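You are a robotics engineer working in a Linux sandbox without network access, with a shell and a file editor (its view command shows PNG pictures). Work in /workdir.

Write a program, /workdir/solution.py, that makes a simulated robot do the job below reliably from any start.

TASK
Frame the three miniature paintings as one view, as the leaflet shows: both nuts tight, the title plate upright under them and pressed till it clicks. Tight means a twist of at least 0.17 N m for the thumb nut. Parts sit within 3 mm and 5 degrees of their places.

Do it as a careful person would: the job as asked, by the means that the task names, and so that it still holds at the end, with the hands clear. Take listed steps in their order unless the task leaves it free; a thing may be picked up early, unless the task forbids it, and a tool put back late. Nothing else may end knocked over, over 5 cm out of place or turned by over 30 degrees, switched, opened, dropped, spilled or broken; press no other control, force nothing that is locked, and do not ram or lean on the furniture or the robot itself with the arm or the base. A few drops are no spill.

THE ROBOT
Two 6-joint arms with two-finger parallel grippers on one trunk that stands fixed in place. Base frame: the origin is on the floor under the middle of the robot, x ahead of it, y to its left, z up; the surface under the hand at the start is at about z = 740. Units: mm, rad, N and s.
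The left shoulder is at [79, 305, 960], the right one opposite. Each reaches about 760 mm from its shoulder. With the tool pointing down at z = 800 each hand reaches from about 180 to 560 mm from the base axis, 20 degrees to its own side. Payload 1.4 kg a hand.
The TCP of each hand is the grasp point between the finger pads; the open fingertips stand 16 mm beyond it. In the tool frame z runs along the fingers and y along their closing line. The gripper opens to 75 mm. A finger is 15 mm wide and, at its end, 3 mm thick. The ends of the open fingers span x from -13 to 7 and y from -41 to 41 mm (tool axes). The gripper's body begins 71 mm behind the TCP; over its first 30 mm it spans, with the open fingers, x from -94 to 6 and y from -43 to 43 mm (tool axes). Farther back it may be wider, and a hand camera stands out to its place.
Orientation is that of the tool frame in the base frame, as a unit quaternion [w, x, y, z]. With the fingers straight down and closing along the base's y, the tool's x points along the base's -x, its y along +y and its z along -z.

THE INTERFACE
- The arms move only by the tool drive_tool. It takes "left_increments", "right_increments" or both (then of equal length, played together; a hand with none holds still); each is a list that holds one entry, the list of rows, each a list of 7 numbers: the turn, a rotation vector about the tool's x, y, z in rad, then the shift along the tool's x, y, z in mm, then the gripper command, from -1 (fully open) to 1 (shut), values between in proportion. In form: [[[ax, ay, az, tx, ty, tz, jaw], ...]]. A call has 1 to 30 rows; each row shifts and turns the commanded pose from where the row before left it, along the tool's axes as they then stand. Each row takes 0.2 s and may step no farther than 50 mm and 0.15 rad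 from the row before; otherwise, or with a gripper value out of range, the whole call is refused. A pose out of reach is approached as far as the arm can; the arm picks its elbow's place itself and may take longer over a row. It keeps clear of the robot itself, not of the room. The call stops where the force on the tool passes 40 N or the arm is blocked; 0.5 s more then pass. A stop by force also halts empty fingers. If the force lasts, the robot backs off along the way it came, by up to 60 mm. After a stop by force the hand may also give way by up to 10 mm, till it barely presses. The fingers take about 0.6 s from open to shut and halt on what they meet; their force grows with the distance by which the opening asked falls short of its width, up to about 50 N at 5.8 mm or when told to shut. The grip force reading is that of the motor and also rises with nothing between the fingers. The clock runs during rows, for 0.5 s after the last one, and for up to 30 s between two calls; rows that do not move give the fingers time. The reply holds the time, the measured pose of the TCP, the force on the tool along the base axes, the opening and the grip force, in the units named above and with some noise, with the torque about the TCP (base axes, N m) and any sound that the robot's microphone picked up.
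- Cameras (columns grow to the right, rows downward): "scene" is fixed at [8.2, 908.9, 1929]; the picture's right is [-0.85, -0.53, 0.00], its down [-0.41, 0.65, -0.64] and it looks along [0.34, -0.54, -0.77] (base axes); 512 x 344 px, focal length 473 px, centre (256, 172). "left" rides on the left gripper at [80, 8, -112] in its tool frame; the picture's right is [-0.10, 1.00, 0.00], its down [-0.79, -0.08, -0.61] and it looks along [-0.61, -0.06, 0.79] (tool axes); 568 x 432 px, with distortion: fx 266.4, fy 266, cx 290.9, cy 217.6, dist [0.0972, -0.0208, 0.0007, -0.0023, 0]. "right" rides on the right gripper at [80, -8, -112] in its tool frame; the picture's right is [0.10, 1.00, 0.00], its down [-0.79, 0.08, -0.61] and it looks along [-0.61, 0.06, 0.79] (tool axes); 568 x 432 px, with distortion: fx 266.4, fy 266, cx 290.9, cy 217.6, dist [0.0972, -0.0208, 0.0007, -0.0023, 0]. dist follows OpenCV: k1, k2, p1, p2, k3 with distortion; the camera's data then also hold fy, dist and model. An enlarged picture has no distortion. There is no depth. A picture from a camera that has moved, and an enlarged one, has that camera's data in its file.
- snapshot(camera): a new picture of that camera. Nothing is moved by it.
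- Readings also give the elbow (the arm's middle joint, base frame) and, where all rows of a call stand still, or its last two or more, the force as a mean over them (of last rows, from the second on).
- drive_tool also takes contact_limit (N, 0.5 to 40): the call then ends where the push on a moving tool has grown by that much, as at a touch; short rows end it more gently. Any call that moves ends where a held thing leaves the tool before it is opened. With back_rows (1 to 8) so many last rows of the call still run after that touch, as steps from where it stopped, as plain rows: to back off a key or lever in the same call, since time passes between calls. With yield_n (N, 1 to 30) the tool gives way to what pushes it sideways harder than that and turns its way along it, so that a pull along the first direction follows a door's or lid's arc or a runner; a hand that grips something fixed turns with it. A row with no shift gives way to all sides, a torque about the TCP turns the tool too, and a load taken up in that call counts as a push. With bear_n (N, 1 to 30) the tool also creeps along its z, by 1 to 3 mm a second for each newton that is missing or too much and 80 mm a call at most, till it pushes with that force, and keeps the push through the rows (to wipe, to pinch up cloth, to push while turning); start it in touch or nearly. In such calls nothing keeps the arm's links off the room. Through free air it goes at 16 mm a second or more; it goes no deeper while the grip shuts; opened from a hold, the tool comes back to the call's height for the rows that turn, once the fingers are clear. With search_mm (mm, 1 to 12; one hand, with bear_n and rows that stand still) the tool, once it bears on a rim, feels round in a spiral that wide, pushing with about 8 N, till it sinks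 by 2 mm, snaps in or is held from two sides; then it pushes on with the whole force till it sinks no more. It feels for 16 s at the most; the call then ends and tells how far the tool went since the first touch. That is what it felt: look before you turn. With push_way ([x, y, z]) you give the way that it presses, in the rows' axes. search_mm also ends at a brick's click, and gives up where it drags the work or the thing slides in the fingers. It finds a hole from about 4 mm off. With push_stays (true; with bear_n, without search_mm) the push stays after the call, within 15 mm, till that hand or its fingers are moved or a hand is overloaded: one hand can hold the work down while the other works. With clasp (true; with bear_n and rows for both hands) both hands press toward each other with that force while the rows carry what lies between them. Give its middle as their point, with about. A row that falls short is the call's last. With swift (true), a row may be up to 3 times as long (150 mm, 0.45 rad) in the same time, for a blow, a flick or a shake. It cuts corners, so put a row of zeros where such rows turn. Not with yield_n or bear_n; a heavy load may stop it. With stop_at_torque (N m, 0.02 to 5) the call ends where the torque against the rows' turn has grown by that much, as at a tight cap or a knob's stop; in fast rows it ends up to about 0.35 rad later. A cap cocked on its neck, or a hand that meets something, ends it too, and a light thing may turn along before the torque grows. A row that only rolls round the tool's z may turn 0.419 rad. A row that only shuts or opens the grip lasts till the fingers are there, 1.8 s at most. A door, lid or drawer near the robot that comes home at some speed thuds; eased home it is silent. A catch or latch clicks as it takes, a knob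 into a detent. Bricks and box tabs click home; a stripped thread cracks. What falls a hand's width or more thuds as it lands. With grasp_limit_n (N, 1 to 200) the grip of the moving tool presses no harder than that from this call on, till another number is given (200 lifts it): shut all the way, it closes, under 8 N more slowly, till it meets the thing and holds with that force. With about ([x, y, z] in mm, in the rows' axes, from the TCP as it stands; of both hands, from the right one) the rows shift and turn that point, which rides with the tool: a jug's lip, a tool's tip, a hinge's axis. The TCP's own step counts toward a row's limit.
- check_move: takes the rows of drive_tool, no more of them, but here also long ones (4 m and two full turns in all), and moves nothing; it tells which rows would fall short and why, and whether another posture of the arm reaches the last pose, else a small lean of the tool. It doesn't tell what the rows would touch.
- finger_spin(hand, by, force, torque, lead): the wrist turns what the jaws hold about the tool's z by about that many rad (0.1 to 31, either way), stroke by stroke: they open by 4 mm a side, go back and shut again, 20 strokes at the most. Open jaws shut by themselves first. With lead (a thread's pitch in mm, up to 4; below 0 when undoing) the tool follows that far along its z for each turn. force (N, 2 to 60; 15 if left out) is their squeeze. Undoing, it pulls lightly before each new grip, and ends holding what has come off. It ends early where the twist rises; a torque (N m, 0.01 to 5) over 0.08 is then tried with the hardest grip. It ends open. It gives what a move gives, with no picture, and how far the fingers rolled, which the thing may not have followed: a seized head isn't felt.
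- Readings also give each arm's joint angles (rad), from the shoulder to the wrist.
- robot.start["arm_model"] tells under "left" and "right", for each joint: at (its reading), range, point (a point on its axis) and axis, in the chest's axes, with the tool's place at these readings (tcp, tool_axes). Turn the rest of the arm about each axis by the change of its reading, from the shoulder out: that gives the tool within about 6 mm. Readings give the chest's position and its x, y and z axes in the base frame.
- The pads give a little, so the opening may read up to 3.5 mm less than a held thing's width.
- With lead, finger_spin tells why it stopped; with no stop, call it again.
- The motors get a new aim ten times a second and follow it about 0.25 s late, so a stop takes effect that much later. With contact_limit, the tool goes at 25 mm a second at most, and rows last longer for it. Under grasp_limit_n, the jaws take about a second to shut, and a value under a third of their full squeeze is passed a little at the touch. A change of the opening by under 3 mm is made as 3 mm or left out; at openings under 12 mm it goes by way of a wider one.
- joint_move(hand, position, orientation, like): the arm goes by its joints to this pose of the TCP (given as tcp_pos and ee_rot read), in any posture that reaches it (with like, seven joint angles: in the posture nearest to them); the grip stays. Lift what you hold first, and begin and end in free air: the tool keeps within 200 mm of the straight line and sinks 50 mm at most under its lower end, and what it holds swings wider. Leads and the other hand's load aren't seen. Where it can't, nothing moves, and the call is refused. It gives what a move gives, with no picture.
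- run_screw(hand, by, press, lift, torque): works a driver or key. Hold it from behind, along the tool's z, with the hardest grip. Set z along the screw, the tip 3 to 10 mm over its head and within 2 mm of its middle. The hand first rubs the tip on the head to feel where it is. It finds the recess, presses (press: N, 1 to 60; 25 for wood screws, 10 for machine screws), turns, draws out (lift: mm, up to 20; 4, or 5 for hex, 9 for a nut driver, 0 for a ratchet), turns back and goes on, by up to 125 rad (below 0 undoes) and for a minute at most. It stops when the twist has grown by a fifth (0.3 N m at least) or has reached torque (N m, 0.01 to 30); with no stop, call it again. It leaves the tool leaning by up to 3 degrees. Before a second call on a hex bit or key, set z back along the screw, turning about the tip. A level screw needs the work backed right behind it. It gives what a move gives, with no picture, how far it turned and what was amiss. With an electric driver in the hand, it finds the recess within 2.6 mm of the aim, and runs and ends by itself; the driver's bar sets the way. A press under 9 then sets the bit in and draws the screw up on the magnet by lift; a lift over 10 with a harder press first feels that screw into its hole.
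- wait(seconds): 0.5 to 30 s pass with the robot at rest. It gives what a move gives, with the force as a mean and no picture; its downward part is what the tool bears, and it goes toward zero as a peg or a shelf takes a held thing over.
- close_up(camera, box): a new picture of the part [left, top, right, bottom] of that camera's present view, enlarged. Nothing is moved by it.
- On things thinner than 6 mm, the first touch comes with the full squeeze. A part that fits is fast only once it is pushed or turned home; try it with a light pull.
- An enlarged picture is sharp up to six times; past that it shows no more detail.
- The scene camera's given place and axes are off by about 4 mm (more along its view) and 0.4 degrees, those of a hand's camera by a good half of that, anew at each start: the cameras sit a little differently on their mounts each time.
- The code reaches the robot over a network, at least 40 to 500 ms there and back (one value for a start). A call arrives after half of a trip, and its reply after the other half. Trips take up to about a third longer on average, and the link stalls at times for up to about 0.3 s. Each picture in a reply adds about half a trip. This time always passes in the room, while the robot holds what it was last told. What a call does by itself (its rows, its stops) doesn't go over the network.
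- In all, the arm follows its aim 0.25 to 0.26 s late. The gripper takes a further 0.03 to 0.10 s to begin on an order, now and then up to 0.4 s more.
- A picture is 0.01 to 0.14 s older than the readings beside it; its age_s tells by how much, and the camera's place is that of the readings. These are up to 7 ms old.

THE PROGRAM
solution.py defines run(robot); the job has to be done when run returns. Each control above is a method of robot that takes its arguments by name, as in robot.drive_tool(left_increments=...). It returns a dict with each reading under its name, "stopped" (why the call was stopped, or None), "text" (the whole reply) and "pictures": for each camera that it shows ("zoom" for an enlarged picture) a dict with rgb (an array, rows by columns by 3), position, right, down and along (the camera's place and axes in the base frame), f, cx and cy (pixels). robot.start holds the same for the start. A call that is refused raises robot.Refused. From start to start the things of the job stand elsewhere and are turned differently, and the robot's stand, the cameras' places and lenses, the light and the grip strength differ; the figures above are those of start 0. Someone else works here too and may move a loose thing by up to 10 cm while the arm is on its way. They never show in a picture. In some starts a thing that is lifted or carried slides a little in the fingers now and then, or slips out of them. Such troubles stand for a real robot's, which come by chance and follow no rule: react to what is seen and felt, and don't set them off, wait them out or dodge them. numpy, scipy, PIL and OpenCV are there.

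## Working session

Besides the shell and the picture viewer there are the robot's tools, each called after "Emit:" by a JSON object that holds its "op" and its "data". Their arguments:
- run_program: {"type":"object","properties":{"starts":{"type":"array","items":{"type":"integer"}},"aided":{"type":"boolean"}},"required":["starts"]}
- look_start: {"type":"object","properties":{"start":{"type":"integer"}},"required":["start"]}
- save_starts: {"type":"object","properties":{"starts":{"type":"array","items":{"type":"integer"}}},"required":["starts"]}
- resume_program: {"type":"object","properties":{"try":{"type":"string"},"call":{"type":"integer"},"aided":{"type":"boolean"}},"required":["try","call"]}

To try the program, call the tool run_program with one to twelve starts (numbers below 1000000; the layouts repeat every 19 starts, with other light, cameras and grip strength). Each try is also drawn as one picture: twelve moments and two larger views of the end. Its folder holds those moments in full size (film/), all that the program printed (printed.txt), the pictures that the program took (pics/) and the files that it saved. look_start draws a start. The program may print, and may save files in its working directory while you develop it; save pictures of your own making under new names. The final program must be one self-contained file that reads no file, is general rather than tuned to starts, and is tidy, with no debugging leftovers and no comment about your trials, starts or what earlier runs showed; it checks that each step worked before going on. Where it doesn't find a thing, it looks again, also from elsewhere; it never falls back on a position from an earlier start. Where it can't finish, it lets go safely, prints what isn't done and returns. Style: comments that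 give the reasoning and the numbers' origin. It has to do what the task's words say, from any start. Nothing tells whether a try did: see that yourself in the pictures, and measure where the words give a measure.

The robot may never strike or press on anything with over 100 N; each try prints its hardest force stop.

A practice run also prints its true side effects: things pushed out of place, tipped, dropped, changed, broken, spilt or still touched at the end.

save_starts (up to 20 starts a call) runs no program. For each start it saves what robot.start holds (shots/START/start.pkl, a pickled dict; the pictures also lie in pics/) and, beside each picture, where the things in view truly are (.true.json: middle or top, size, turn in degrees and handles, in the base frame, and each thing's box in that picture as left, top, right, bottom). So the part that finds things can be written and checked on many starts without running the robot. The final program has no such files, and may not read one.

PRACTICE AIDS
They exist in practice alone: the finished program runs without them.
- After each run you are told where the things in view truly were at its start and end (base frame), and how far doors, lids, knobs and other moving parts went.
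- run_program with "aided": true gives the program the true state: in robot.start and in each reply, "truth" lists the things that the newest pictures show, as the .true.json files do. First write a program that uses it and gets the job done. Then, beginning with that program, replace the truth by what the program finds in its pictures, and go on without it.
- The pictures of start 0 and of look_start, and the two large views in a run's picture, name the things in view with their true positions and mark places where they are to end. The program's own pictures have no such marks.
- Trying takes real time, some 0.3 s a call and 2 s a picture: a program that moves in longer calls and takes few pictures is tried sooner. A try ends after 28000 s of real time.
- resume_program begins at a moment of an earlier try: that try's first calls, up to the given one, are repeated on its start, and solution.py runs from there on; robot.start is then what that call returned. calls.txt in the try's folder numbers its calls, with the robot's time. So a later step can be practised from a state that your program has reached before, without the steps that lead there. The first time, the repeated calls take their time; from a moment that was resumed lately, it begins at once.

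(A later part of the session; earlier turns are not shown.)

```bash
cd /workdir; cat src/h_plan.py
```

```text
# ---------------------------------------------------------------------------------------------
# Planning: where to grip, with which arm, and where to set a thing down in between.

def hand_points(opening):
    """Points on the hand, in the tool's frame, and the distance that each is to keep."""
    table, points = np.array(FINGER[::-1], float), []
    for z in 16, 9, 2, -6, -18, -31, -45, -64:
        back, front, inner, outer = (np.interp(z, table[:, 0], table[:, k]) for k in range(1, 5))
        points += [(x, side * (opening / 2 + y), z, 1 + (16 - z) / 16) for x in np.linspace(back, front, 3 + (z < 0))
                   for y in (inner, outer)[z > -10:] for side in (-1, 1)]
    points += [(x, y, z, 8) for x in (-94, -60, -26, 7) for y in (-43, 0, 43) for z in (-70, -101)]
    points += [(x, y, z, 12) for x, z in ((64, -124), (97, -99), (111, -117), (78, -143)) for y in (-29, 0, 29)]  # the camera
    points += [(40, 0, -125, 26), (-44, 0, -135, 46), (-44, 0, -190, 46)]  # its bracket and the wrist
    return np.array(points)[:, :3], np.array(points)[:, 3]


def skin(shape):
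    """Points on a shape's lower and upper edges, no more than 12 mm apart."""
    low, high = shape.low, shape.high
    x, y, z = grid(np.linspace(low[0], high[0], int((high[0] - low[0]) / 12) + 2),
                   np.linspace(low[1], high[1], int((high[1] - low[1]) / 12) + 2), (low[2], high[2]))
    return np.stack([x, y, z], -1)


def clearance(points, keep, bodies, table=True):
    """For each set of points (sets, n, 3): the least of their distances from anything, less `keep`.
    It is exact up to 40 mm."""
    keep = np.broadcast_to(keep, points.shape[:-1])
    gaps = np.minimum(points[..., 2] - keep if table else np.full(keep.shape, 40.0), 40)
    for shape, T in bodies:
        corners = apply(T, shape.corners)
        reach = (keep + 40)[..., None]
        near = ((points > corners.min(0) - reach) & (points < corners.max(0) + reach)).all(-1)
        for middle, half in shape.blocks if near.any() else ():
            out = abs(apply(inv(T @ middle), points[near])) - half
            gaps[near] = np.minimum(gaps[near], length(np.maximum(out, 0)) + np.minimum(out.max(-1), 0) - keep[near])
    return gaps.min(-1)


def hand_clearance(tools, opening, bodies):
    points, keep = hand_points(opening)
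    return clearance(apply(tools, points), keep, bodies)


def strain(arm, tools):
    """A cost that grows as tool poses, and those 25 mm above them, come near the arm's limits."""
    room = np.minimum(arm.room(tools), arm.room(shift(z=25) @ tools))
    return np.where(room > 4, 3 * np.exp(-np.maximum(room - 4, 0) / 10), np.inf)


def ease(arm, tools, opening, bodies):
    """The cost of coming down on each of these tool poses, infinite where that cannot be done.
    The arm is soft, so a fingertip may come down on something in the last 3 mm."""
    cost = strain(arm, tools)
    can = np.isfinite(cost)
    if can.any():
        gap = np.min([hand_clearance(shift(z=z) @ tools[can], opening, bodies) for z in (3, 20)], axis=0)
        cost[can] += np.where(gap > 0, 0.5 * np.exp(-np.maximum(gap, 0) / 2), np.inf)
    return cost


def grasps(thing, final):
    """Tool poses in a thing's frame, closing along its y, and what each costs. Lean is about the
    closing line, camera down if above 0; cant is about the thing's x, and gives a shallower bite.
    A final grasp is one fit for the assembly."""
    grip = thing.grip
    spots = grip.final_spots if final else grip.spots
    spin, x, lean, cant = grid(np.arange(grip.spins) * 2 * np.pi / grip.spins, spots, np.arange(-40, 56, 5) * DEG,
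                               np.unique(np.linspace(-1, 1, 7) * grip.cant) * DEG)
    G = turn(2, spin) @ shift(x) @ turn(0, cant) @ turn(1, -lean) @ DOWN @ inv(PAD)
    tips = [(x, side * (grip.open / 2 + FINGER[0][4]), 16) for x in FINGER[0][1:3] for side in (-1, 1)]
    # At the greatest cant the lower fingertip is pressed on the table, along which it then closes.
    G[:, 2, 3] += grip.floor - (grip.floor + 1.8) * abs(cant) / max(grip.cant * DEG, 1e-9) - apply(G, tips)[..., 2].min(-1)
    bite = thing.shape.high[2] - apply(G, [(1, side * grip.width / 2, 16) for side in (-1, 1)])[..., 2].max(-1)
    cost = (lean / 0.7) ** 2 + abs(cant) * grip.width / 2 + ((x - spots[0]) / 70) ** 2
    good = bite > grip.bite
    return G[good], cost[good] * (1.0 if final else 0.6)


def squared(thing, G):
    """Grasps once the squeeze has rolled the thing flat against the pads, about the top edge that
    the higher finger meets."""
    cant = np.arctan(G[..., 2, 1] / G[..., 1, 1]) * (thing.grip.cant > 0)
    edge = shift(0, np.sign(cant) * thing.grip.width / 2, thing.shape.high[2])
    G = edge @ turn(0, -cant) @ inv(edge) @ G
    G[..., 1, 3] *= cant == 0
    return G


def strokes(arm, nut, bodies):
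    """For each lean of the hand, the longest clockwise stroke that an arm can give a nut on its stud:
    the cost, the grasp, the nut's pose at the stroke's start, and the angle."""
    G, cost = grasps(nut, True)
    plain = G[:, 1, 1] > 0.9999
    step = 6 * DEG
    poses = nut.goal @ shift(z=THREAD / 2) @ turn(2, -step * np.arange(120))
    found = []
    for grasp, lean_cost in zip(G[plain], cost[plain]):
        tools = poses @ grasp
        free = np.isfinite(ease(arm, tools, nut.grip.open, bodies)) & (arm.room(tools) > 10)
        run, longest, end = 0, 0, 0
        for k in range(len(free)):
            run = (run + 1) * free[k]
            longest, end = max((longest, end), (run, k))
        if longest > 8:
            span = (longest - 1) * step
            found.append((4 / span + lean_cost, grasp, poses[end - longest + 1], span))
    return sorted(found, key=lambda v: v[0])


def endings(arm, thing, held, bodies):
    """For each way of holding a thing: the cost of putting it in, and the pose in which it is put.
    A hand that closes along the line of its reach gets out farther by tipping the thing."""
    grip = thing.grip
    share = np.linspace(-1, 1, 9) if grip.roll else np.zeros(1)
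    roll, foot = share * grip.roll * DEG, shift(z=2 + 10 * (grip is PLATE_GRIP))
    rolled = shift(z=abs(np.sin(roll)) * grip.width / 2) @ foot @ turn(0, roll) @ inv(foot)
    goals = (thing.goal @ thing.alike[:, None] @ rolled).reshape(-1, 4, 4)
    cost = np.tile(abs(share) + 5 * share ** 2, len(thing.alike))[:, None] + np.array([ease(arm, goal @ held, grip.open, bodies) for goal in goals])
    return cost.min(0), goals[cost.argmin(0)]


def final_grasps(arm, thing, bodies):
    """The ways for an arm to put a thing in: arrays of costs, grasps and the thing's poses."""
    if thing.shape is NUT:  # it has to be given its first turn before it is let go
        spins = turn(2, np.arange(thing.grip.spins) * 2 * np.pi / thing.grip.spins)
        found = [(np.full(len(spins), cost), spins @ grasp, start @ shift(z=THREAD / 2) @ inv(spins))
                 for cost, grasp, start, _ in strokes(arm, thing, bodies)]
        return [np.concatenate(v) for v in zip(*found)] or [np.zeros(0), np.zeros((0, 4, 4)), np.zeros((0, 4, 4))]
    G, cost = grasps(thing, True)
    putting, goals = endings(arm, thing, squared(thing, G), bodies)
    return cost + putting, G, goals


# An arm takes a thing by a grasp, at the cost `taking`, and sets it down at a pose.
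Move = namedtuple('Move', 'cost taking arm grasp to final', defaults=(np.inf, np.inf, None, None, None, False))


def plan(arms, thing, bodies, holder=None):
    """The next move for a thing: straight into the frame, or to a spot on the table from which
    an arm can take it there more easily. It has no arm if the thing cannot be gripped.
    A thing that an arm holds already is given such a spot."""
    best, first, last = Move(), [], []

    def taking(arm, G):
        return ease(arm, thing.pose @ G, thing.grip.open, bodies + [(thing.shape, thing.pose)]) + thing.grudge(arm, thing.pose @ G)

    for arm in arms:
        putting, G, goals = final_grasps(arm, thing, bodies)
        can = np.isfinite(putting)
        if can.any():
            putting, G, goals = putting[can] + thing.grudge(arm, goals[can] @ G[can]), G[can], goals[can]
            last += [(putting[k], arm, G[k]) for k in np.argsort(putting)[:16 * thing.grip.spins:thing.grip.spins]]
            total = putting + taking(arm, G)
            k = total.argmin()
            if not holder and total[k] < best.cost:
                best = Move(total[k], total[k] - putting[k], arm, G[k], goals[k], True)
        if not holder:
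            G, cost = grasps(thing, False)
            cost += taking(arm, G)
            first += [(cost[k], arm, G[k]) for k in np.argsort(cost)[:120:4] if np.isfinite(cost[k])]
    if holder:
        return stage(thing, [(0, holder, holder.load[1])], last or [(0, holder, holder.load[1])], bodies, best)
    return best if thing.grip is PLATE_GRIP else stage(thing, first, last, bodies, best)  # the plate would topple off its pins


def stage(thing, first, last, bodies, best):
    """The move to the spot that suits one of the first grasps and one of the last, if that beats `best`.
    Both are lists of costs, arms and grasps."""
    first, last = sorted(first, key=lambda v: v[0])[:40], sorted(last, key=lambda v: v[0])[:24]
    detour = 2.5
    if not (first and last) or best.cost < first[0][0] + last[0][0] + detour + 0.5:
        return best
    x, y, angle = grid(np.arange(-480, 481, 30), np.arange(-290, 60, 25), np.arange(0, 2 * np.pi, np.pi / 9))
    spots = shift(x, y) @ turn(2, angle)
    gap = clearance(apply(spots, skin(thing.shape)), 0, bodies, table=False)
    spots, cost = spots[gap > 14], detour + np.exp((14 - gap[gap > 14]) / 10)
    cost += length(spots[:, :3, 3] - thing.pose[:3, 3]) / 2000
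    legs = [(c, arm, squared(thing, G)) for c, arm, G in first], last
    costs = [np.array([c + strain(arm, spots @ G) for c, arm, G in options]) for options in legs]
    cost += costs[0].min(0) + costs[1].min(0)
    order = np.argsort(cost)
    order = order[cost[order] < best.cost][:3000]
    for some in np.split(order, range(300, len(order), 300)) if len(order) else ():
        for options, table in zip(legs, costs):
            tools = spots[some] @ np.array([G for _, _, G in options])[table[:, some].argmin(0)]
            cost[some[hand_clearance(shift(z=3) @ tools, thing.grip.open + 6, bodies) < 0.3]] = np.inf
        k = some[cost[some].argmin()]
        if np.isfinite(cost[k]):
            return Move(cost[k], *first[costs[0][:, k].argmin()], spots[k])
    return best


def hooks(thing, side, bearing):
    """Tool poses, in a thing's frame, with the shut fingertips just over its edge at this side
    (an angle) and the hand leaning toward `bearing`; and what each costs."""
    top = thing.shape.high[2]
    across = abs(np.sin(side)) > 0.5 or thing.shape is NUT
    half, spots = (thing.shape.high[1], thing.grip.spots) if across else (thing.shape.high[0], (0,))
    x, over, aside, lean, roll = grid(spots, (11, 8, 5), np.array([0, -20, 20]) * DEG, np.arange(20, 71, 5) * DEG,
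                                      np.array([0, -40, 40, -60, 60, -75, 75, -90, 90, -105, 105]) * DEG)
    R = turn(2, bearing - side + aside) @ turn(1, -lean) @ turn(2, roll) @ DOWN
    edges = np.array([[(row[k], sign * row[4], row[0]) for k in (1, 2) for sign in (-1, 1)] for row in FINGER[:2]])
    points = apply(R, np.linspace(*edges, 15).reshape(-1, 3))
    points -= np.take_along_axis(points, points[..., 2:].argmin(1)[:, None], 1)  # from the lowest corner on
    resting = np.where(points[..., 0] + over[:, None] < 0, top - points[..., 2], 3).max(1)
    R = shift(*-apply(R, edges[0].mean(0)).T) @ R
    corners = apply(R, edges[0])
    corner = np.take_along_axis(corners, corners[..., 2:].argmin(1)[:, None], 1)[:, 0]
    tools = turn(2, side) @ shift(half + over - corner[:, 0], x - corner[:, 1] / 2, resting - corner[:, 2]) @ R
    depth = top - resting
    cost = 6 / np.maximum(depth, 0.1) + (x / 60) ** 2 + (11 - over) / 6 + abs(aside)
    return tools[depth > 1], cost[depth > 1]


def plan_drag(arms, thing, bodies):
    """For a thing too far off to grip: how to hook it and where to draw it. The fingers' backs
    are no grippier than the table, so pressing on its top would not do."""
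    best = Move()
    G, grasp_cost = grasps(thing, False)
    G, grasp_cost = G[grasp_cost < 1.5], grasp_cost[grasp_cost < 1.5]
    at_first = clearance(apply(thing.pose[None], skin(thing.shape)), 0, bodies, False)[0]
    for arm in arms:
        foot = apply(inv(thing.pose), arm.base[:3, 3])
        bearing = np.arctan2(-foot[1], -foot[0])
        sides = bearing + np.array([0, -0.6, 0.6]) if thing.shape is NUT else np.arange(4) * np.pi / 2
        for side in sides[np.cos(sides - bearing) > 0.3]:
            tools, cost = hooks(thing, side, bearing)
            cost += ease(arm, thing.pose @ tools, 0, bodies + [(thing.shape, shift(z=-8) @ thing.pose)])
            if not np.isfinite(cost).any():
                continue
            off, far = grid(np.arange(-30, 31, 15) * DEG, np.arange(30, 170, 12))
            way = heading(thing.pose) + side + off
            ends = shift(-far * np.cos(way), -far * np.sin(way)) @ thing.pose
            gap = np.minimum.accumulate(clearance(apply(ends, skin(thing.shape)), 0, bodies, False).reshape(5, -1), 1).ravel()
            then = np.array([min((grasp_cost + strain(a, end @ G)).min() for a in arms) for end in ends])
            then = np.minimum(then, length(ends[:, :2, 3] - arm.base[:2, 3]) / 40) + far / 100 + 2 * abs(off) + 2 * np.exp(-gap / 8)
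            then[gap < min(at_first - 1, 5)] = np.inf
            for total, i, k in sorted((cost[i] + then[k], i, k) for i in np.argsort(cost)[:12] for k in np.argsort(then)[:12]):
                if total >= best.cost:
                    break
                sweep = shift(*(np.linspace(0.1, 1, 10)[:, None] * (ends[k] - thing.pose)[:3, 3]).T) @ thing.pose @ tools[i]
                if np.isfinite(strain(arm, sweep)).all() and hand_clearance(sweep, 0, bodies).min() > 0:
                    best = Move(total, total, arm, tools[i], ends[k])
    return best


def route(arm, goal, bodies):
    """Joint readings that lead to a tool pose clear of everything, with a load kept level; or None."""
    q = np.array([arm.q, arm.joints(goal)])
    frames = arm.tool_at(np.linspace(*q, int(abs(q[1] - q[0]).max() / 0.06) + 3))
    points, keep = hand_points(max(arm.opening, arm.jaw))
    grasp = np.eye(4)
    if arm.load:
        thing, grasp = arm.load
        extra = apply(inv(grasp), skin(thing.shape))
        points, keep = np.vstack([points, extra]), np.r_[keep, np.full(len(extra), 2.0)]
        frames = frames @ inv(grasp)
        frames[1:-1, :3, :3] = turn(2, heading(frames[1:-1]))[:, :3, :3]
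    frames[:, 2, 3] = np.linspace(frames[0, 2, 3], frames[-1, 2, 3], len(frames))
    tools = frames[[0] * 6 + list(range(len(frames))) + [-1] * 6] @ grasp
    share = np.r_[np.arange(6) / 6, np.ones(len(frames)), np.arange(6)[::-1] / 6][:, None]
    inward = unit((arm.base[:3, 3] - tools[:, :3, 3]) * [1, 1, 0])
    # Detours rise, or draw in toward the arm's foot, before they travel; low ones come first, as a load may slip out.
    best, best_path = -6, None
    for lift, pull in sorted(itertools.product((0, 20, 45, 80, 130), (0, 40, 90, 150, 220)), key=lambda v: 2.5 * v[0] + v[1]):
        path = arm.joints(arm.within_reach(shift(*(share * (lift * UP + pull * inward)).T) @ tools))
        path[[0, -1]] = q
        places = apply(arm.tool_at(path), points)
        gap = clearance(places, keep, bodies)
        way = np.r_[0, np.cumsum(length(np.diff(places, axis=0)).max(1))]
        spare = (gap - np.minimum(np.minimum(gap[0] + way / 8, gap[-1] + (way[-1] - way) / 8) - 2, 12)).min()
        if spare > best and abs(np.diff(path, axis=0)).max() < 0.6:
            best, best_path = spare, path
            if spare >= 0:
                break
    say('route', lift, pull, '%.1f' % best)  #dev
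    return best_path


def vantage(arm, points, bodies, rolls=(0, -45, 45, -90, 90), unlike=()):
    """The tool pose from which the arm's camera sees these points best, and at a good angle to
    some other views; or None."""
    middle = points.mean(0)
    out = middle - arm.base[:3, 3]
    lean, roll, row, far = grid(np.arange(-20, 51, 10) * DEG, np.array(rolls) * DEG, (-0.45, -0.25, 0), (150, 190, 240, 300, 380))
    R = turn(2, np.arctan2(out[1], out[0])) @ turn(1, -lean) @ turn(2, roll) @ DOWN
    seen = apply(R @ arm.camera_in_tool() @ shift(0, row * far, far), (0, 0, 0))
    tools = shift(*(middle - seen).T) @ R
    cameras = tools @ arm.camera_in_tool()
    ray = cameras[:, None, :3, 3] - points
    shown = arm.lens.shows(arm.lens.pixels(apply(inv(cameras), points)))
    worth = (shown * np.sqrt(np.maximum(ray[..., 2], 0)) / length(ray)).mean(1) * shown.mean(1) ** 2
    for view in unlike:
        worth *= np.minimum(length(np.cross(unit(ray.mean(1)), unit(view.pose[:3, 3] - middle))), 0.8) ** 2
    worth *= (arm.room(tools) > 10) & (hand_clearance(tools, 75, bodies) > 20)
    return tools[worth.argmax()] if worth.max() > 0 else None
```

```bash
cd /workdir; cat src/i_bench.py src/k_run.py dev/hooks.py exp/all.py build.py
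```

```text
# ---------------------------------------------------------------------------------------------
# The bench: what is known of it, how the arms get about on it and how they look at it.

class Setback(Exception):
    """A step did not come out as meant; it may be tried again."""


# Survey poses, from an arm's foot: bearing (degrees, outward), distance, height, lean (degrees).
# At that height the hand passes over the parts, and at that distance it stays short of the leaflet.
PARK = (55, 240, 20, -5)
SURVEY = [(40, 420, 0, 22), (8, 420, 0, 22), (-25, 420, 0, 22), (-55, 400, 0, 15), (-50, 250, 20, -5), (0, 250, 20, -5)]
SECOND_SURVEY = [(60, 400, 0, 15), (25, 340, 20, 25), (-10, 440, 0, 30), (-40, 440, 0, 30), (-70, 340, 20, 15), (-25, 280, 20, 5)]


class Bench:
    def __init__(self, robot):
        self.arms = [Arm(robot, name) for name in ('left', 'right')]
        self.things = all_things()
        self.leaflet = self.rest = None  # their poses; the rest counts on its own once the plate is off it

    def bodies(self, *but):
        """All that is known to stand or lie on the table, but for these things."""
        fixed = [(shape, T) for shape, T in ((BOARD, HERE), (LEAFLET, self.leaflet), (REST, self.rest)) if T is not None]
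        return fixed + [(t.shape, t.pose) for t in self.things.values() if t.pose is not None and t not in but]

    def obstacles(self, *but):
        arm = self.arms[0]
        return self.bodies(*but) + [(SHELF, arm.base @ inv(arm.foot))]

    # ----- getting about

    @staticmethod
    def station(arm, bearing, distance, height, lean):
        return arm.base @ turn(2, bearing * DEG * arm.outward) @ shift(distance, 0, height) @ turn(1, -lean * DEG) @ DOWN

    def park(self, arm):
        if not arm.parked:
            self.go(arm, self.station(arm, *PARK))
            arm.parked = True

    def go(self, arm, goal, jaw=None):
        arm.jaw = arm.jaw if jaw is None else jaw
        path = route(arm, goal, self.obstacles(*(arm.load or ())[:1]))
        if path is None:
            raise Setback('no free way for the %s arm' % arm.name)
        arm.bias = np.zeros(6)
        trouble = arm.follow(path, 32 if arm.load else 46, rest=1)
        if trouble:
            raise Setback('the %s arm was stopped: %s' % (arm.name, trouble))

    def travel(self, arm, goal, jaw=None):
        """One arm works at a time; the other waits out of its way."""
        self.park(self.arms[arm is self.arms[0]])
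        self.go(arm, goal, jaw)

    # ----- the first look round

    def sweep(self, arm, stations):
        views = []
        for station in stations:
            self.travel(arm, self.station(arm, *station), 75)
            views.append(arm.snapshot())
        return views

    def sight_board(self, arm, view, wide):
        """Fits the board in a view and lets the arm's model learn from it."""
        tool, others = arm.tool_at(arm.place(view).q), self.bodies()[1:]
        zoom = view.f / arm.lens.f
        starts = search(view, BOARD, HERE, planar(24, 3, np.arange(-6, 7, 2) * DEG), blur=3 * zoom) if wide else [HERE]
        reaches = np.geomspace(20 * zoom, 3, 5).round()
        fit = max((refine([view], BOARD, HERE, [15] * 3 + [0.07] * 3, others, tool, start, reaches) for start in starts),
                  key=lambda f: f.support, default=Fit(HERE))
        show_fit(fit, 'board')  #dev
        say('sight', '%.2f %d' % (fit.score, fit.support), pp(fit.pose))  #dev
        if fit.score > 0.35 and fit.support > 40:
            arm.learn(view, fit, tool)

    def find_board(self, arm, views):
        """Sets the arm's frame by the board."""
        table, stand, errors = TableMap([arm.place(v) for v in views], (50, 0), (550, 300), 8), arm.stand, arm.errors.copy()
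        for score, T in table.match(table.share('card', 'wood'), table.share('table'), (342, 170), np.arange(-24, 25, 4) * DEG, 3):
            arm.stand, arm.errors, arm.sightings = inv(T) @ stand, errors.copy(), []
            for view in best_views([arm.place(v) for v in views], BOARD, HERE, 5):
                self.sight_board(arm, view, len(arm.sightings) < 2)
            say('board %.2f' % score, len(arm.sightings), pp(arm.foot @ inv(arm.base)))  #dev
            if len(arm.sightings) >= 2 and np.sort(arm.misfit)[1] < 5:
                return True
        arm.stand, arm.errors, arm.sightings = stand, errors, []
        return False

    def board_views(self, arm):
        """Close views of the board. With the hand rolled far both ways, they tell the wrist's errors apart."""
        near_end = np.clip(arm.base[0, 3] / 2, -90, 90)
        points = np.stack(grid(near_end + np.arange(-90, 91, 30), np.arange(-80, 81, 40), [BOARD_TOP]), -1)
        for rolls in (-70, -90), (-20, 0, 20), (70, 90):
            pose = vantage(arm, points, self.obstacles(), rolls)
            if pose is not None:
                self.travel(arm, arm.within_reach(shift(z=max((90 if arm.sightings else 120) - pose[2, 3], 0)) @ pose))
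                yield arm.close_up(points, 1.5)

    def survey(self):
        """Finds the board with each hand's camera, then the leaflet, then the parts."""
        views = {}
        for arm in self.arms:
            views[arm] = self.sweep(arm, SURVEY)
            if not arm.fit_fingers(arm.close_up(apply(arm.pose, np.concatenate(finger_hulls(75)[::3])), masked=False)):
                arm.fit_fingers(arm.view(views[arm][1].picture, masked=False))
            self.park(arm)
        found = [arm for arm in self.arms if self.find_board(arm, views[arm])]
        for arm in self.arms:
            if not found:
                views[arm] += self.sweep(arm, SECOND_SURVEY)
                found = [arm] * self.find_board(arm, views[arm])
        if not found:
            raise Setback('the board was not found')
        for arm in self.arms:
            if arm not in found:
                arm.stand = found[0].base @ inv(found[0].foot) @ arm.foot
        self.leaflet = find_leaflet([arm.place(v) for arm in found for v in views[arm]])
        if self.leaflet is None:
            raise Setback('the leaflet was not found')
        for arm in self.arms[::-1]:
            for view in self.board_views(arm):
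                views[arm].append(view)
                if arm in found:
                    self.sight_board(arm, view, True)
            if arm not in found and not self.find_board(arm, views[arm]):
                raise Setback('the %s camera did not find the board' % arm.name)
            say('misfit', arm.misfit)  #dev
        views = [arm.place(v) for arm in self.arms for v in views[arm]]
        self.leaflet = refine(views, LEAFLET, self.leaflet, [6, 6, 0.3, 0.003, 0.003, 0.02], gap=12).pose
        self.find(self.things.values(), views)

    def find(self, things, views, middle=(0, 50), reach=(720, 470)):
        """Looks for things in a map made from these views."""
        for view in views:
            view.hide([apply(inv(view.arm.place(view).pose) @ self.leaflet, LEAFLET.solids[0].points)], 2)
        table = TableMap(views, middle, reach)
        for thing in things:
            thing.pose = None
        for thing in things:
            fit = locate(thing, views, table, self.bodies())
            say('find', thing.name, '%.2f' % fit.score, fit.pose is not None and pp(fit.pose))  #dev
            if fit.score > 0.25:
                # Lettering cannot be read from afar; until it is, the plate is taken to face the robot.
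                up = fit.pose[0, 0] if thing.grip is PLATE_GRIP else uprightness(views, thing, fit.pose)
                thing.pose = fit.pose @ HALF_TURN if up < 0 else fit.pose
        plain, marked = self.things['plain rail'], self.things['marked rail']
        if plain.pose is not None and label_contrast(views, plain.pose) > (0.15 if marked.pose is None else label_contrast(views, marked.pose)):
            plain.pose, marked.pose = marked.pose, plain.pose

    def look(self, arm, thing, slack):
        """Fits a thing, which should be near the fingers, in a close picture."""
        spots = apply(thing.pose, skin(thing.shape))
        spots = spots[length(spots - apply(arm.pose, (0, 0, 30))) < 130]
        if not len(spots):
            return Fit(thing.pose), None
        view = arm.close_up(np.concatenate([spots + d for d in np.vstack([np.eye(3)[:2], -np.eye(3)[:2]]) * (slack + 2)]))
        fit = fit_near(view, thing.shape, thing.pose, self.bodies(thing), slack, [8, 8, 3, 0.01, 0.01, 0.15])
        show_fit(fit, thing.name)  #dev
        say('look', thing.name, '%.2f %d' % (fit.score, fit.support), pp(inv(thing.pose) @ fit.pose))  #dev
        return fit, view
def run(robot):
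    robot = Counted(robot)  #dev
    job = Job(robot)
    to_do = job.steps()
    try:
        job.survey()
        job.pair_off('rail')
        job.pair_off('nut')
        while to_do:
            job.persist(to_do[0][0], job.things[to_do[0][1]])
            to_do.pop(0)
        print('Done.')
    except (Setback, robot.Refused) as trouble:
        print('Not done: %s (%s).' % (', '.join(name for _, name in to_do), trouble))
# ---- development hooks
import pickle,time,os
np.set_printoptions(precision=2,suppress=True,linewidth=170)
DEV=dict(views=[],calls=[],t0=time.time(),n=0)
def say(*a):
    if os.getcwd()=='/workdir': return
    with open('log.txt','a') as f: print('%4.0f #%d'%(time.time()-DEV['t0'],DEV['n']),*a,file=f)
def note_view(v):
    v.number=DEV['n']; DEV['views'].append(dict(n=DEV['n'],hand=v.arm.name,q=v.q,opening=v.opening,picture=v.picture,errors=v.arm.errors.copy(),stand=v.arm.stand,tag=DEV.get('tag')))
def note_call(arm,rows,options):
    DEV['calls'].append(dict(n=DEV['n'],hand=arm.name,rows=rows,options=options,aim=arm.aim,q=arm.q,reply={k:v for k,v in arm.reply.items() if k not in('pictures','truth')}))
    if arm.reply['stopped']: say('STOP',arm.name,arm.reply['stopped'])
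    snd=[l for l in arm.reply['text'].split('\n') if not l.startswith(('left_','right_','time','chest','left joints allow','right joints allow'))]
    if snd: say('TEXT',snd)
class Counted:
    def __init__(s,r): s._r=r; s.start=r.start; s.Refused=r.Refused; DEV['truth']=r.start.get('truth')
    def __getattr__(s,k):
        def f(**a):
            DEV['n']+=1; r=getattr(s._r,k)(**a)
            if r.get('truth'): DEV['truth']=r['truth']
            return r
        return f
def dev_save(robot,**extra):
    pickle.dump(dict(start=robot.start,views=DEV['views'],calls=DEV['calls'],**extra),open('log.pkl','wb'))
def draw(fit,scale=1):
    ims=[];k=0
    for o in fit.outlines:
        im=cv2.resize(np.asarray(o.view.picture['rgb'])[...,::-1].copy(),None,fx=scale,fy=scale,interpolation=cv2.INTER_CUBIC)
        uv=o.view.project(apply(fit.pose,o.points))
        for p in uv:
            h=fit.hits[k];k+=1
            cv2.circle(im,tuple(int(round(((x+.5)*scale-.5)*16)) for x in p),16,(255,0,255) if h>.25 else (0,0,255),-1,cv2.LINE_AA,4)
        ims.append(im)
    return ims
def show_fit(fit,tag):
    if os.getcwd()=='/workdir': return
    os.makedirs('fits',exist_ok=True)
    for i,im in enumerate(draw(fit)):
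        cv2.putText(im,'%s %.2f %d'%(tag,fit.score,fit.support),(4,424),0,.5,(0,255,255),1)
        cv2.imwrite('fits/%03d_%s%s.jpg'%(DEV['n'],tag.replace(' ','_'),i or ''),im)
def pp(T): return '[%.1f %.1f %.1f | %.1f %.1f %.1f]'%(*T[:3,3],*(Rotation.from_matrix(T[:3,:3]).as_euler('xyz')/DEG))
class FakeRobot:
    def __init__(s,start): s.start=start
def replay(run):
    L=pickle.load(open(f'/workdir/runs/{run}/log.pkl','rb')); return L,{h:Arm(FakeRobot(L['start']),h) for h in('left','right')}
def review(arms,rec,own=False,masked=True):
    a=arms[rec['hand']]; a.opening=rec['opening']
    if own: a.errors=rec['errors'].copy(); a.stand=rec['stand']
    v=a.view(rec['picture'],masked); DEV['views'].pop(); v.number=rec['n']; return v
import json,io
def save_state(b,tag):
    os.makedirs('state',exist_ok=True)
    S=dict(leaflet=b.leaflet,things={n:{k:v for k,v in t.__dict__.items() if k not in('shape','grip','failures')} for n,t in b.things.items()},n=DEV['n'],
           failures={n:[(a.name,T) for a,T in t.failures] for n,t in b.things.items()},
           arms=[dict({k:v for k,v in a.__dict__.items() if k not in('robot','lens','reply','load')},held=a.load and (a.load[0].name,a.load[1])) for a in b.arms],rest=b.rest)
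    pickle.dump(S,open('state/%03d_%s.pkl'%(DEV['n'],tag.replace(' ','_')),'wb')); say('STATE',tag)
def load_state(cls,robot,path):
    S=pickle.load(open(path,'rb')); run=os.path.dirname(os.path.dirname(path))
    live=robot.start; robot.start=pickle.load(open(run+'/start.pkl','rb')); b=cls(robot); pickle.dump(robot.start,open('start.pkl','wb')); b.leaflet=S['leaflet']; DEV['n']=S['n']
    if 'rest' in S['things']:
        T=S['things'].pop('rest')['pose']; S['things']['plate']['pose']=T@HALF_TURN if T[0,0]<0 else T
    b.rest=S.get('rest')
    for n,d in S['things'].items(): b.things[n].__dict__.update({k:v for k,v in d.items() if k not in('goal','alike','size','colours')})
    if b.rest is not None: b.things['plate'].shape=PLATE
    for a,d in zip(b.arms,S['arms']):
        a.__dict__.update(d)
        if d.get('held'): a.load=b.things[d['held'][0]],d['held'][1]
    for t in b.things.values(): t.failures=[(b.arms[h=='right'],T) for h,T in S.get('failures',{}).get(t.name,[])]
    return b
def begin(cls,robot):
    "resumes from the state named in dev/resume.txt if the robot's clock has run"
    robot=Counted(robot)
    if robot.start.get('time',1)!=0 or 'arm_model' not in robot.start: return load_state(cls,robot,open('/workdir/dev/resume.txt').read().strip()),True
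    pickle.dump(robot.start,open('start.pkl','wb')); return cls(robot),False
def dump(): pickle.dump(dict(start=pickle.load(open('start.pkl','rb')),views=DEV['views'],calls=DEV['calls']),open('log.pkl','wb'))
def force(a): return np.array(a.reply[a.name+'_force'])
def nut_truth(): return [(t['centre'],t['yaw'],t['tilt']) for t in DEV.get('truth') or [] if 'nut' in t['name'] and t['centre'][2]>770]
def truth_of(*tag): return [(t['name'],t['centre'],t['yaw'],t['tilt']) for t in DEV.get('truth') or [] if any(k in t['name'] for k in tag)]
def run(robot):
    b,resumed=begin(Job,robot)
    try:
        if not resumed: b.survey(); b.pair_off('rail'); b.pair_off('nut'); save_state(b,'survey')
        elif any(a.load for a in b.arms) or 'setback' in open('/workdir/dev/resume.txt').read(): b.recover()
        for step,n in b.steps():
            t=b.things[n]
            if t.placed and n!='plate': continue
            if n in SKIP: continue
            say('=====',n); b.persist(step,t); save_state(b,n)
        for a in b.arms: b.park(a)
        print('Done.')
    except (Setback,robot.Refused) as e: say('GAVE UP',e); print('GAVE UP',e)
    finally: dump(); save_state(b,'end')
SKIP=()
#!/usr/bin/env python
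"""build.py [final | EXPERIMENT]: joins src/*.py into solution.py; dev lines (#dev) are dropped in the final build."""
import glob,sys,re
mode=sys.argv[1] if len(sys.argv)>1 else 'dev'
text='\n\n'.join(open(f).read() for f in sorted(glob.glob('/workdir/src/*.py')))
if mode=='final': text=''.join(l for l in text.splitlines(True) if not l.rstrip().endswith('#dev'))
else:
    text+='\n\n'+open('/workdir/dev/hooks.py').read()
    if mode not in('dev','lib'): text+='\n\n'+open(f'/workdir/exp/{mode}.py').read()
open('/workdir/dev/lib.py' if mode=='lib' else '/workdir/solution.py','w').write(text)
compile(text,'solution.py','exec')
```

```bash
cd /workdir; cat src/j_job.py
```

```text
# ---------------------------------------------------------------------------------------------
# The job.

CARRY = STUD_TOP + 14  # the height of a load's underside on its way: over the studs, and no more
IN_HAND = np.array([3, 3, 0.8, 0.02, 0.03, 0.12])  # how far a load may be off in the pads' plane, across it, and in turn
# The twist to be read on a tight nut: 0.17 N m is asked, friction reads as 0.1, and the reading scatters by 0.06.
TIGHT = 0.4


class Job(Bench):

    # ----- finding a thing again

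    def seek(self, thing, around):
        """Looks for a thing that is not where it was thought: near a place first, then all over."""
        arms = sorted(self.arms, key=lambda arm: length(arm.base[:2, 3] - around[:2]))
        points = np.stack(grid(*[c + np.arange(-120, 121, 40) for c in around[:2]], [10]), -1)
        views = []
        for arm, rolls in (arms[0], (0, -45, 45)), (arms[0], (-90, -45)), (arms[0], (45, 90)):
            pose = vantage(arm, points, self.obstacles(), rolls)
            if pose is not None:
                self.travel(arm, pose, 75)
                views.append(arm.snapshot())
                self.find([thing], views, around[:2], (330, 330))
                if thing.pose is not None:
                    return
        for arm in arms:
            views += self.sweep(arm, SURVEY)
            self.find([thing], views)
            if thing.pose is not None:
                return
        raise Setback('the %s was not found' % thing.name)

    def approach(self, arm, thing, grasp, opening):
        """Hovers over a thing and takes its pose anew. False if it is no longer there."""
        lowest = apply(thing.pose @ grasp, hand_points(opening)[0])[:, 2].min()
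        height = apply(thing.pose, thing.shape.corners)[:, 2].max() + 22 - lowest
        self.travel(arm, arm.within_reach(shift(z=height) @ thing.pose @ grasp), opening)
        fit, view = self.look(arm, thing, 9)
        if fit.score < 0.3:
            around, thing.pose = apply(thing.pose, (0, 0, 0)), None
            self.seek(thing, around)
            return False
        thing.pose = fit.pose
        if uprightness([view], thing, fit.pose) < -0.1:
            thing.pose = fit.pose @ HALF_TURN
            return False
        return True

    # ----- moving a thing over the table

    def drag(self, thing):
        move = plan_drag(self.arms, thing, self.obstacles(thing))
        arm, way = move.arm, None if move.arm is None else (move.to - thing.pose)[:3, 3]
        if arm is None:
            raise Setback('the %s is out of reach' % thing.name)
        say('DRAG', thing.name, arm.name, '%.1f' % move.cost, way)  #dev
        if not self.approach(arm, thing, move.grasp, 0):
            return
        hook = thing.pose @ move.grasp
        arm.arrive(shift(z=14) @ hook, (2, 4), tries=3)
        # The arm gives 6 mm to the newton out there. A shallow hook needs 3 N to hold, a deep one less.
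        depth = apply(thing.pose, thing.shape.high)[2] - apply(hook, hand_points(0)[0])[:, 2].min()
        hook = shift(z=-np.clip(26 - 1.5 * depth, 10, 22)) @ hook
        arm.glide(hook, shift(*(way + 8 * unit(way))) @ hook, speed=8)
        arm.glide(shift(z=70) @ arm.target, speed=25)
        around, thing.pose = thing.pose[:3, 3] + way, None
        self.seek(thing, around)

    def holds(self, arm):
        """The pads give, so the opening reads up to 3.5 mm less than the width between them."""
        return arm.load is not None and arm.jaw < 1 and -5 < arm.opening - arm.load[0].grip.width < 4

    def pick(self, move, thing):
        arm = move.arm
        if not self.approach(arm, thing, move.grasp, thing.grip.open):
            return False
        pose = thing.pose @ move.grasp
        arm.arrive(shift(z=thing.shape.high[2]) @ pose, (1.8, 2), tries=3)
        arm.glide(pose, speed=6)
        aside, up = arm.miss(pose, [PAD[:3, 3]])
        height = 1.0 if thing.grip is PLATE_GRIP else 1.6  # the plate is but 4 mm thick
        if abs(up[0]) > height or aside > 3:
            arm.arrive(pose, (2.5, height))
        arm.grip(0, grasp_limit_n=200)
        # The fingers centre the thing and square it; along and up, it sits as the hand came to rest.
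        off = apply(inv(thing.pose) @ arm.pose @ PAD, (0, 0, 0)) - apply(move.grasp @ PAD, (0, 0, 0))
        arm.taken = shift(off[0], 0, off[2]) @ move.grasp
        arm.load, thing.last_pose = (thing, arm.taken), thing.pose
        say('gripped', thing.name, arm.opening, off)  #dev
        if not self.holds(arm):
            arm.load = None
            thing.failures.append((arm, pose))
            raise Setback('the fingers missed the %s' % thing.name)
        if thing.shape is PLATE_ON_REST:
            thing.shape, self.rest = PLATE, thing.pose
        arm.glide(shift(z=25) @ pose, arm.within_reach(shift(z=max(CARRY - thing.pose[2, 3], 30)) @ pose), speed=20)
        return True

    def carry(self, arm, pose):
        if self.holds(arm):
            self.travel(arm, arm.within_reach(pose @ arm.load[1]))
        if not self.holds(arm):
            raise Setback('the %s slipped out' % arm.load[0].name)

    def release(self, arm, rise):
        thing, grasp = arm.load
        thing.pose, arm.load = arm.pose @ inv(grasp), None
        arm.grip(thing.grip.open)
        arm.glide(shift(z=20) @ arm.pose, arm.within_reach(shift(z=rise) @ arm.pose), speed=15)

    def set_down(self, arm, pose):
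        thing, grasp = arm.load
        self.carry(arm, shift(z=45) @ pose)
        arm.arrive(shift(z=10) @ pose @ grasp, (3, 3), tries=2)
        arm.glide(shift(z=-4) @ pose @ grasp, speed=5)
        arm.relax()
        self.release(arm, 45)
        thing.pose = pose

    # ----- putting a thing in its place

    def sight(self, arm):
        """A picture whose camera is placed by the frame as far as it is built."""
        view, placed = arm.snapshot(), [t for t in self.things.values() if t.placed]
        if arm.load:
            arm.load[0].pose = arm.pose @ inv(arm.load[1])
        frame = Shape(BOARD.solids + [Solid(apply(t.pose, s.points), s.paint) for t in placed for s in t.shape.solids])
        fit = refine([view], frame, HERE, [2.5] * 3 + [0.01] * 3, self.bodies(*placed)[1:], arm.pose, reaches=(9, 6, 4, 3), gap=5)
        show_fit(fit, 'board')  #dev
        say('board %.2f %d' % (fit.score, fit.support), pp(inv(arm.pose) @ fit.pose @ arm.pose))  #dev
        if fit.score > 0.3 and fit.support > 25:
            arm.learn(view, fit, arm.pose)
            view.pose = inv(fit.pose) @ view.pose
        view.tool = view.pose @ inv(arm.camera_in_tool())
        return view

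    def inspect(self, arm):
        """Sees how the load lies in the fingers."""
        thing, grasp = arm.load
        spots = apply(inv(grasp), skin(thing.shape))
        spots = spots[length(spots) < 100]
        view = arm.close_up(apply(arm.pose, np.vstack([spots + 6, spots - 6])))
        tool, others = arm.pose, self.bodies(thing)
        pivot = tool @ PAD @ turn(0, np.pi / 2)
        fit = Fit(None)
        for slack, loose, guess in (4, thing.grip.play, arm.taken), (4, 3, grasp), (4, 3, squared(arm.taken)), (14, 3, grasp):
            other = fit_near(view, thing.shape, tool @ inv(guess), others, slack, IN_HAND * loose, pivot)
            fit = other if other.support > 1.1 * fit.support else fit
            if fit.score > 0.55 and abs(arm.taken[2, 1]) < 0.05:
                break
        show_fit(fit, 'held ' + thing.name)  #dev
        say('held %.2f %d' % (fit.score, fit.support), slack, loose, fit.pose is not None and pp(arm.taken @ inv(tool) @ fit.pose))  #dev
        if fit.score < 0.25:
            raise Setback('the %s was not seen in the fingers' % thing.name)
        arm.load = thing, inv(fit.pose) @ tool

    def measure(self, arm, goal):
        """Returns the pose, as the arm reckons it, at which the tool would have the load at its goal."""
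        self.inspect(arm)
        view = self.sight(arm)
        say('to goal', pp(inv(goal) @ view.tool @ inv(arm.load[1])))  #dev
        return arm.pose @ inv(view.tool) @ goal @ arm.load[1]

    @staticmethod
    def guides(arm):
        """The points of the load that meet its guides, in the tool's frame."""
        return apply(inv(arm.load[1]), [(x, 0, 0) for x in arm.load[0].grip.guides])

    def line_up(self, arm, goal):
        """Brings the load to just over what guides it. Returns the tool's pose for the seat."""
        over = shift(z=arm.load[0].grip.entry + 3)
        for look in range(4):
            seat = self.measure(arm, goal)
            aside, up = arm.miss(over @ seat, self.guides(arm))
            if look and aside < 0.7 + 0.25 * look and abs(up).max() < 3:
                break
            arm.arrive(over @ seat, (0.9, 1.8), self.guides(arm), 3)
        return seat

    def lower(self, arm, goal):
        """Lowers the load onto its guides and down to its seat. True if it got there."""
        thing = arm.load[0]
        entry, spare = thing.grip.entry, thing.grip.spare
        for x, y in (0, 0), (0, 0), (1.5, 0), (-1.5, 0), (0, 1.5), (0, -1.5):
            seat = self.line_up(arm, shift(x, y) @ goal)
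            for level in np.linspace(entry - 6, 0, int(entry / 10) + 2 - (entry < 8)):
                arm.glide(shift(z=level) @ seat, speed=3)
                up = arm.miss(seat, self.guides(arm))[1]
                say('level', level, apply(arm.pose, self.guides(arm)) - apply(seat, self.guides(arm)), force(arm))  #dev
                for force_n, sway in (3, 2), (5, 4):
                    if up.max() > level + spare + 2:
                        arm.push(shift(z=arm.miss(seat, [PAD[:3, 3]])[1][0]) @ seat, force_n, sway=sway)
                        up = arm.miss(seat, self.guides(arm))[1]
                        say('pushed', apply(arm.pose, self.guides(arm)) - apply(seat, self.guides(arm)), force(arm))  #dev
                if up.max() > level + spare + 3:
                    break
            else:
                arm.push(seat, 3)
            if not self.holds(arm):
                raise Setback('the %s slipped out' % thing.name)
            arm.relax()
            up = arm.miss(self.measure(arm, goal), self.guides(arm))[1]
            say('heights', up)  #dev
            if up.max() < spare + min(entry - 3.3, 5):
                return True
            arm.glide(shift(z=entry + 6) @ seat, speed=8)
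        return False

    def seated(self, arm, thing, goal):
        """Looks whether a thing that was let go lies in its place."""
        thing.pose = goal
        view = self.sight(arm)
        fit = fit_near(view, thing.shape, goal, self.bodies(thing), 3, [2, 2, 4, 0.06, 0.06, 0.03])
        show_fit(fit, 'seated ' + thing.name)  #dev
        say('SEATED', thing.name, '%.2f %d' % (fit.score, fit.support), pp(inv(goal) @ fit.pose))  #dev
        if fit.score > 0.3:  # one picture tells little of depth, so only what is off across the line of sight counts
            there, due = (apply(inv(view.pose) @ T, fit.outlines[0].points) for T in (fit.pose, goal))
            say('off sight %.1f' % length(np.cross(there - due, unit(due))).max())  #dev
            if length(np.cross(there - due, unit(due))).max() < 2.6:
                return True
        thing.pose = fit.pose
        return False

    def fetch(self, thing):
        """Gets a thing into a hand that can put it in, over its place. Returns the move."""
        for _ in range(10):
            if thing.pose is None:
                self.seek(thing, thing.last_pose[:3, 3])
            thing.pose = levelled(thing.pose)
            move = plan(self.arms, thing, self.obstacles(thing))
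            say('PLAN', thing.name, move.arm and (move.arm.name, move.final, '%.1f' % move.cost, pp(move.grasp), pp(move.to)))  #dev
            if move.arm is None:
                self.drag(thing)
            elif self.pick(move, thing):
                if move.final:
                    self.carry(move.arm, shift(z=max(thing.grip.entry + 14, CARRY - 12 - move.to[2, 3])) @ move.to)
                    return move
                self.set_down(move.arm, move.to)
        raise Setback('the %s could not be brought within reach' % thing.name)

    def put_in(self, thing):
        move = self.fetch(thing)
        if not self.lower(move.arm, move.to):
            raise Setback('the %s would not go on' % thing.name)
        self.release(move.arm, 40)
        if not self.seated(move.arm, thing, move.to):
            raise Setback('the %s does not lie right' % thing.name)
        thing.placed = True
        return move

    # ----- the nuts

    @staticmethod
    def twist_on(arm):
        """The clockwise twist on the hand (N m): the mean of the reading and of the roll joint's wind-up."""
        wound = (arm.q - inverse(inv(arm.foot) @ arm.aim)[0])[5] * STIFFNESS[5]
        return (arm.reply[arm.name + '_moment'][2] + wound) / 2

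    def tighten(self, arm, axis, grasp, angle, limit):
        """Turns on in steps of 3 degrees, each some 0.05 N m. Returns the greatest twist."""
        arm.grip(0, grasp_limit_n=200)
        twists = [0.0]
        for angle in np.arange(angle + 3 * DEG, limit, 3 * DEG)[:12]:
            arm.steer(axis @ turn(2, -angle) @ grasp)
            twists.append(self.twist_on(arm))
            if twists[-1] > TIGHT or (len(twists) > 4 and twists[-1] < TIGHT / 2):
                break
        say('tighten', np.array(twists), arm.opening)  #dev
        return max(twists)

    def stroke(self, arm, nut, axis, grasp, span):
        """Turns the nut in the fingers clockwise. True once it is tight."""
        angles = np.linspace(0, span, int(span / 0.25) + 2)[1:]
        stopped = arm.steer(axis @ turn(2, -angles) @ grasp, swift=True, stop_at_torque=0.12)
        angle = wrap(-heading(inv(axis) @ arm.pose @ inv(grasp)) - span / 2) + span / 2
        say('stroke %.0f %.2f' % (angle / DEG, self.twist_on(arm)), arm.opening, stopped, nut_truth())  #dev
        if not 20 < arm.opening < 27:
            raise Setback('the fingers came off the nut')
        nut.turned += angle
        return (stopped or self.twist_on(arm) > TIGHT / 2) and self.tighten(arm, axis, grasp, angle, span + 4 * DEG) > TIGHT

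    def run_down(self, arm, nut):
        """Screws a nut on its stud down, stroke by stroke, until it is tight."""
        _, grasp, start, span = strokes(arm, nut, self.obstacles(nut))[0]
        over, first = shift(z=22), start @ grasp
        while nut.turned < 2 * np.pi * (THREAD / PITCH + 4):
            # The hand goes back above the nut: it wanders by 5 mm on the way, and could catch on the rail.
            arm.grip(nut.grip.open)
            angle = wrap(-heading(inv(start) @ arm.pose @ inv(grasp)) - span / 2) + span / 2
            back = over @ start @ turn(2, -np.linspace(angle, 0, int(abs(angle) / 0.33) + 2)) @ grasp
            arm.steer(np.concatenate([back[:1], back, shift(z=np.array([22, 14, 8, 4, 0])) @ first]), swift=True)
            aside, up = arm.miss(first, [PAD[:3, 3]])
            say('back', apply(arm.pose, PAD[:3, 3]) - apply(first, PAD[:3, 3]))  #dev
            if aside > 2.5 or abs(up[0]) > 2.5:
                arm.arrive(first, (2, 2))
            arm.grip(0, grasp_limit_n=35)
            if self.stroke(arm, nut, shift(z=-2) @ start, grasp, span):
                return
        raise Setback('the %s does not get tight' % nut.name)

    def start_thread(self, nut):
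        """Sets a nut on its stud and gives it a first turn before letting go."""
        move = self.fetch(nut)
        arm = move.arm
        if not self.lower(arm, move.to):
            raise Setback('the %s would not go on' % nut.name)
        span = min(strokes(arm, nut, self.obstacles(nut)), key=lambda way: abs(way[1][2, 0] - move.grasp[2, 0]))[3]
        arm.grip(0, grasp_limit_n=35)
        nut.pose, nut.turned, arm.load = nut.goal, 0.0, None
        self.stroke(arm, nut, shift(z=-5) @ move.to, inv(move.to) @ arm.pose, span)
        return arm

    def screw_on(self, nut):
        if nut.turned is None:
            arm = self.start_thread(nut)
        else:
            arm = min(self.arms, key=lambda a: (strokes(a, nut, self.obstacles(nut)) + [[np.inf]])[0][0])
            _, grasp, start, _ = strokes(arm, nut, self.obstacles(nut))[0]
            self.travel(arm, shift(z=25) @ start @ grasp, nut.grip.open)
            self.sight(arm)
        self.run_down(arm, nut)
        say('turns', nut.turned / 2 / np.pi, nut_truth())  #dev
        arm.relax()
        arm.grip(nut.grip.open)
        arm.glide(shift(z=20) @ arm.pose, arm.within_reach(shift(z=40) @ arm.pose), speed=15)
        if not self.seated(arm, nut, nut.goal):
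            raise Setback('the %s does not lie right' % nut.name)
        nut.placed = True

    # ----- the plate

    def press(self, plate):
        """Presses the plate home with the shut fingertips, harder each time, till it is heard to snap."""
        G, cost = grasps(plate, True)
        tips = np.array([(x, 0, 16) for x in FINGER[0][1:3]])
        ends = apply(G, tips)
        # A leaning hand touches with one corner of its tips; that goes on the plate's middle.
        share = np.clip(0.5 + (ends[:, 0, 2] - ends[:, 1, 2]) / 3, 0, 1)[:, None]
        points = tips[0] + share * (tips[1] - tips[0])
        tools = plate.goal @ shift(*(21.3 * UP - ends[:, 0] - share * (ends[:, 1] - ends[:, 0])).T) @ G
        costs = np.array([cost + ease(arm, tools, 0, self.obstacles(plate)) for arm in self.arms])
        side, k = np.unravel_index(costs.argmin(), costs.shape)
        arm, tool, point = self.arms[side], tools[k], points[k]
        self.travel(arm, arm.within_reach(shift(z=25) @ tool), 0)
        self.sight(arm)
        arm.arrive(shift(z=5) @ tool, (1.2, 2), [point])
        arm.glide(shift(z=-3) @ tool, speed=3)
        snapped = False
        for force_n in 5, 10, 14, 18, 22, 26, 30:
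            aside, up = arm.miss(tool, [point])
            if aside > 5 or arm.push(shift(z=up[0]) @ tool, force_n, point):
                break
            say('press', force_n, apply(arm.pose, point) - apply(tool, point), force(arm), truth_of('title'))  #dev
            if snapped:  # one more, in case only one pin went home
                break
            snapped = bool(re.search('heard.*(snap|click)', arm.reply['text']))
        arm.relax()
        arm.glide(shift(z=20) @ arm.pose, arm.within_reach(shift(z=45) @ arm.pose), speed=15)
        arm.grip(plate.grip.open + 20)
        plate.placed = self.seated(arm, plate, plate.goal)
        if not (snapped and plate.placed):
            raise Setback('the plate did not click in')

    def fit_plate(self, plate):
        if not plate.placed:
            self.put_in(plate)
        self.press(plate)

    # ----- the whole

    def pair_off(self, kind):
        """Of two like parts, the one lying more to the left goes to the left."""
        left, right = self.things['left ' + kind], self.things['right ' + kind]
        if left.pose is not None and right.pose is not None and left.pose[0, 3] > right.pose[0, 3]:
            left.pose, right.pose = right.pose, left.pose

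    def recover(self):
        """Leaves both hands empty and above everything."""
        for arm in self.arms:
            thing = arm.load and arm.load[0]
            if self.holds(arm):
                arm.glide(arm.within_reach(shift(z=max(CARRY - (arm.pose @ inv(arm.load[1]))[2, 3], 5)) @ arm.pose))
                self.set_down(arm, thing.last_pose)
            elif not arm.parked:
                if thing:
                    thing.pose, thing.last_pose, arm.load = None, arm.pose, None
                arm.relax()
                arm.grip(min(arm.opening + 12, 75))
                arm.glide(arm.within_reach(shift(z=max(CARRY + 20 - arm.pose[2, 3], 5)) @ arm.pose))

    def persist(self, step, *things):
        """Does a step, with new tries after a setback."""
        for tries_left in range(5)[::-1]:
            try:
                return step(*things)
            except Setback as setback:
                say('SETBACK', setback)  #dev
                save_state(self, 'setback')  #dev
                print('Setback: %s.' % setback)
                if not tries_left:
                    raise
                self.recover()

    def steps(self):
        """The leaflet's steps, in its order."""
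        names = 'yellow painting', 'blue painting', 'green painting', 'plain rail', 'marked rail', 'left rail', 'right rail'
        return [(self.put_in, name) for name in names] + [(self.screw_on, 'left nut'), (self.screw_on, 'right nut'), (self.fit_plate, 'plate')]
```

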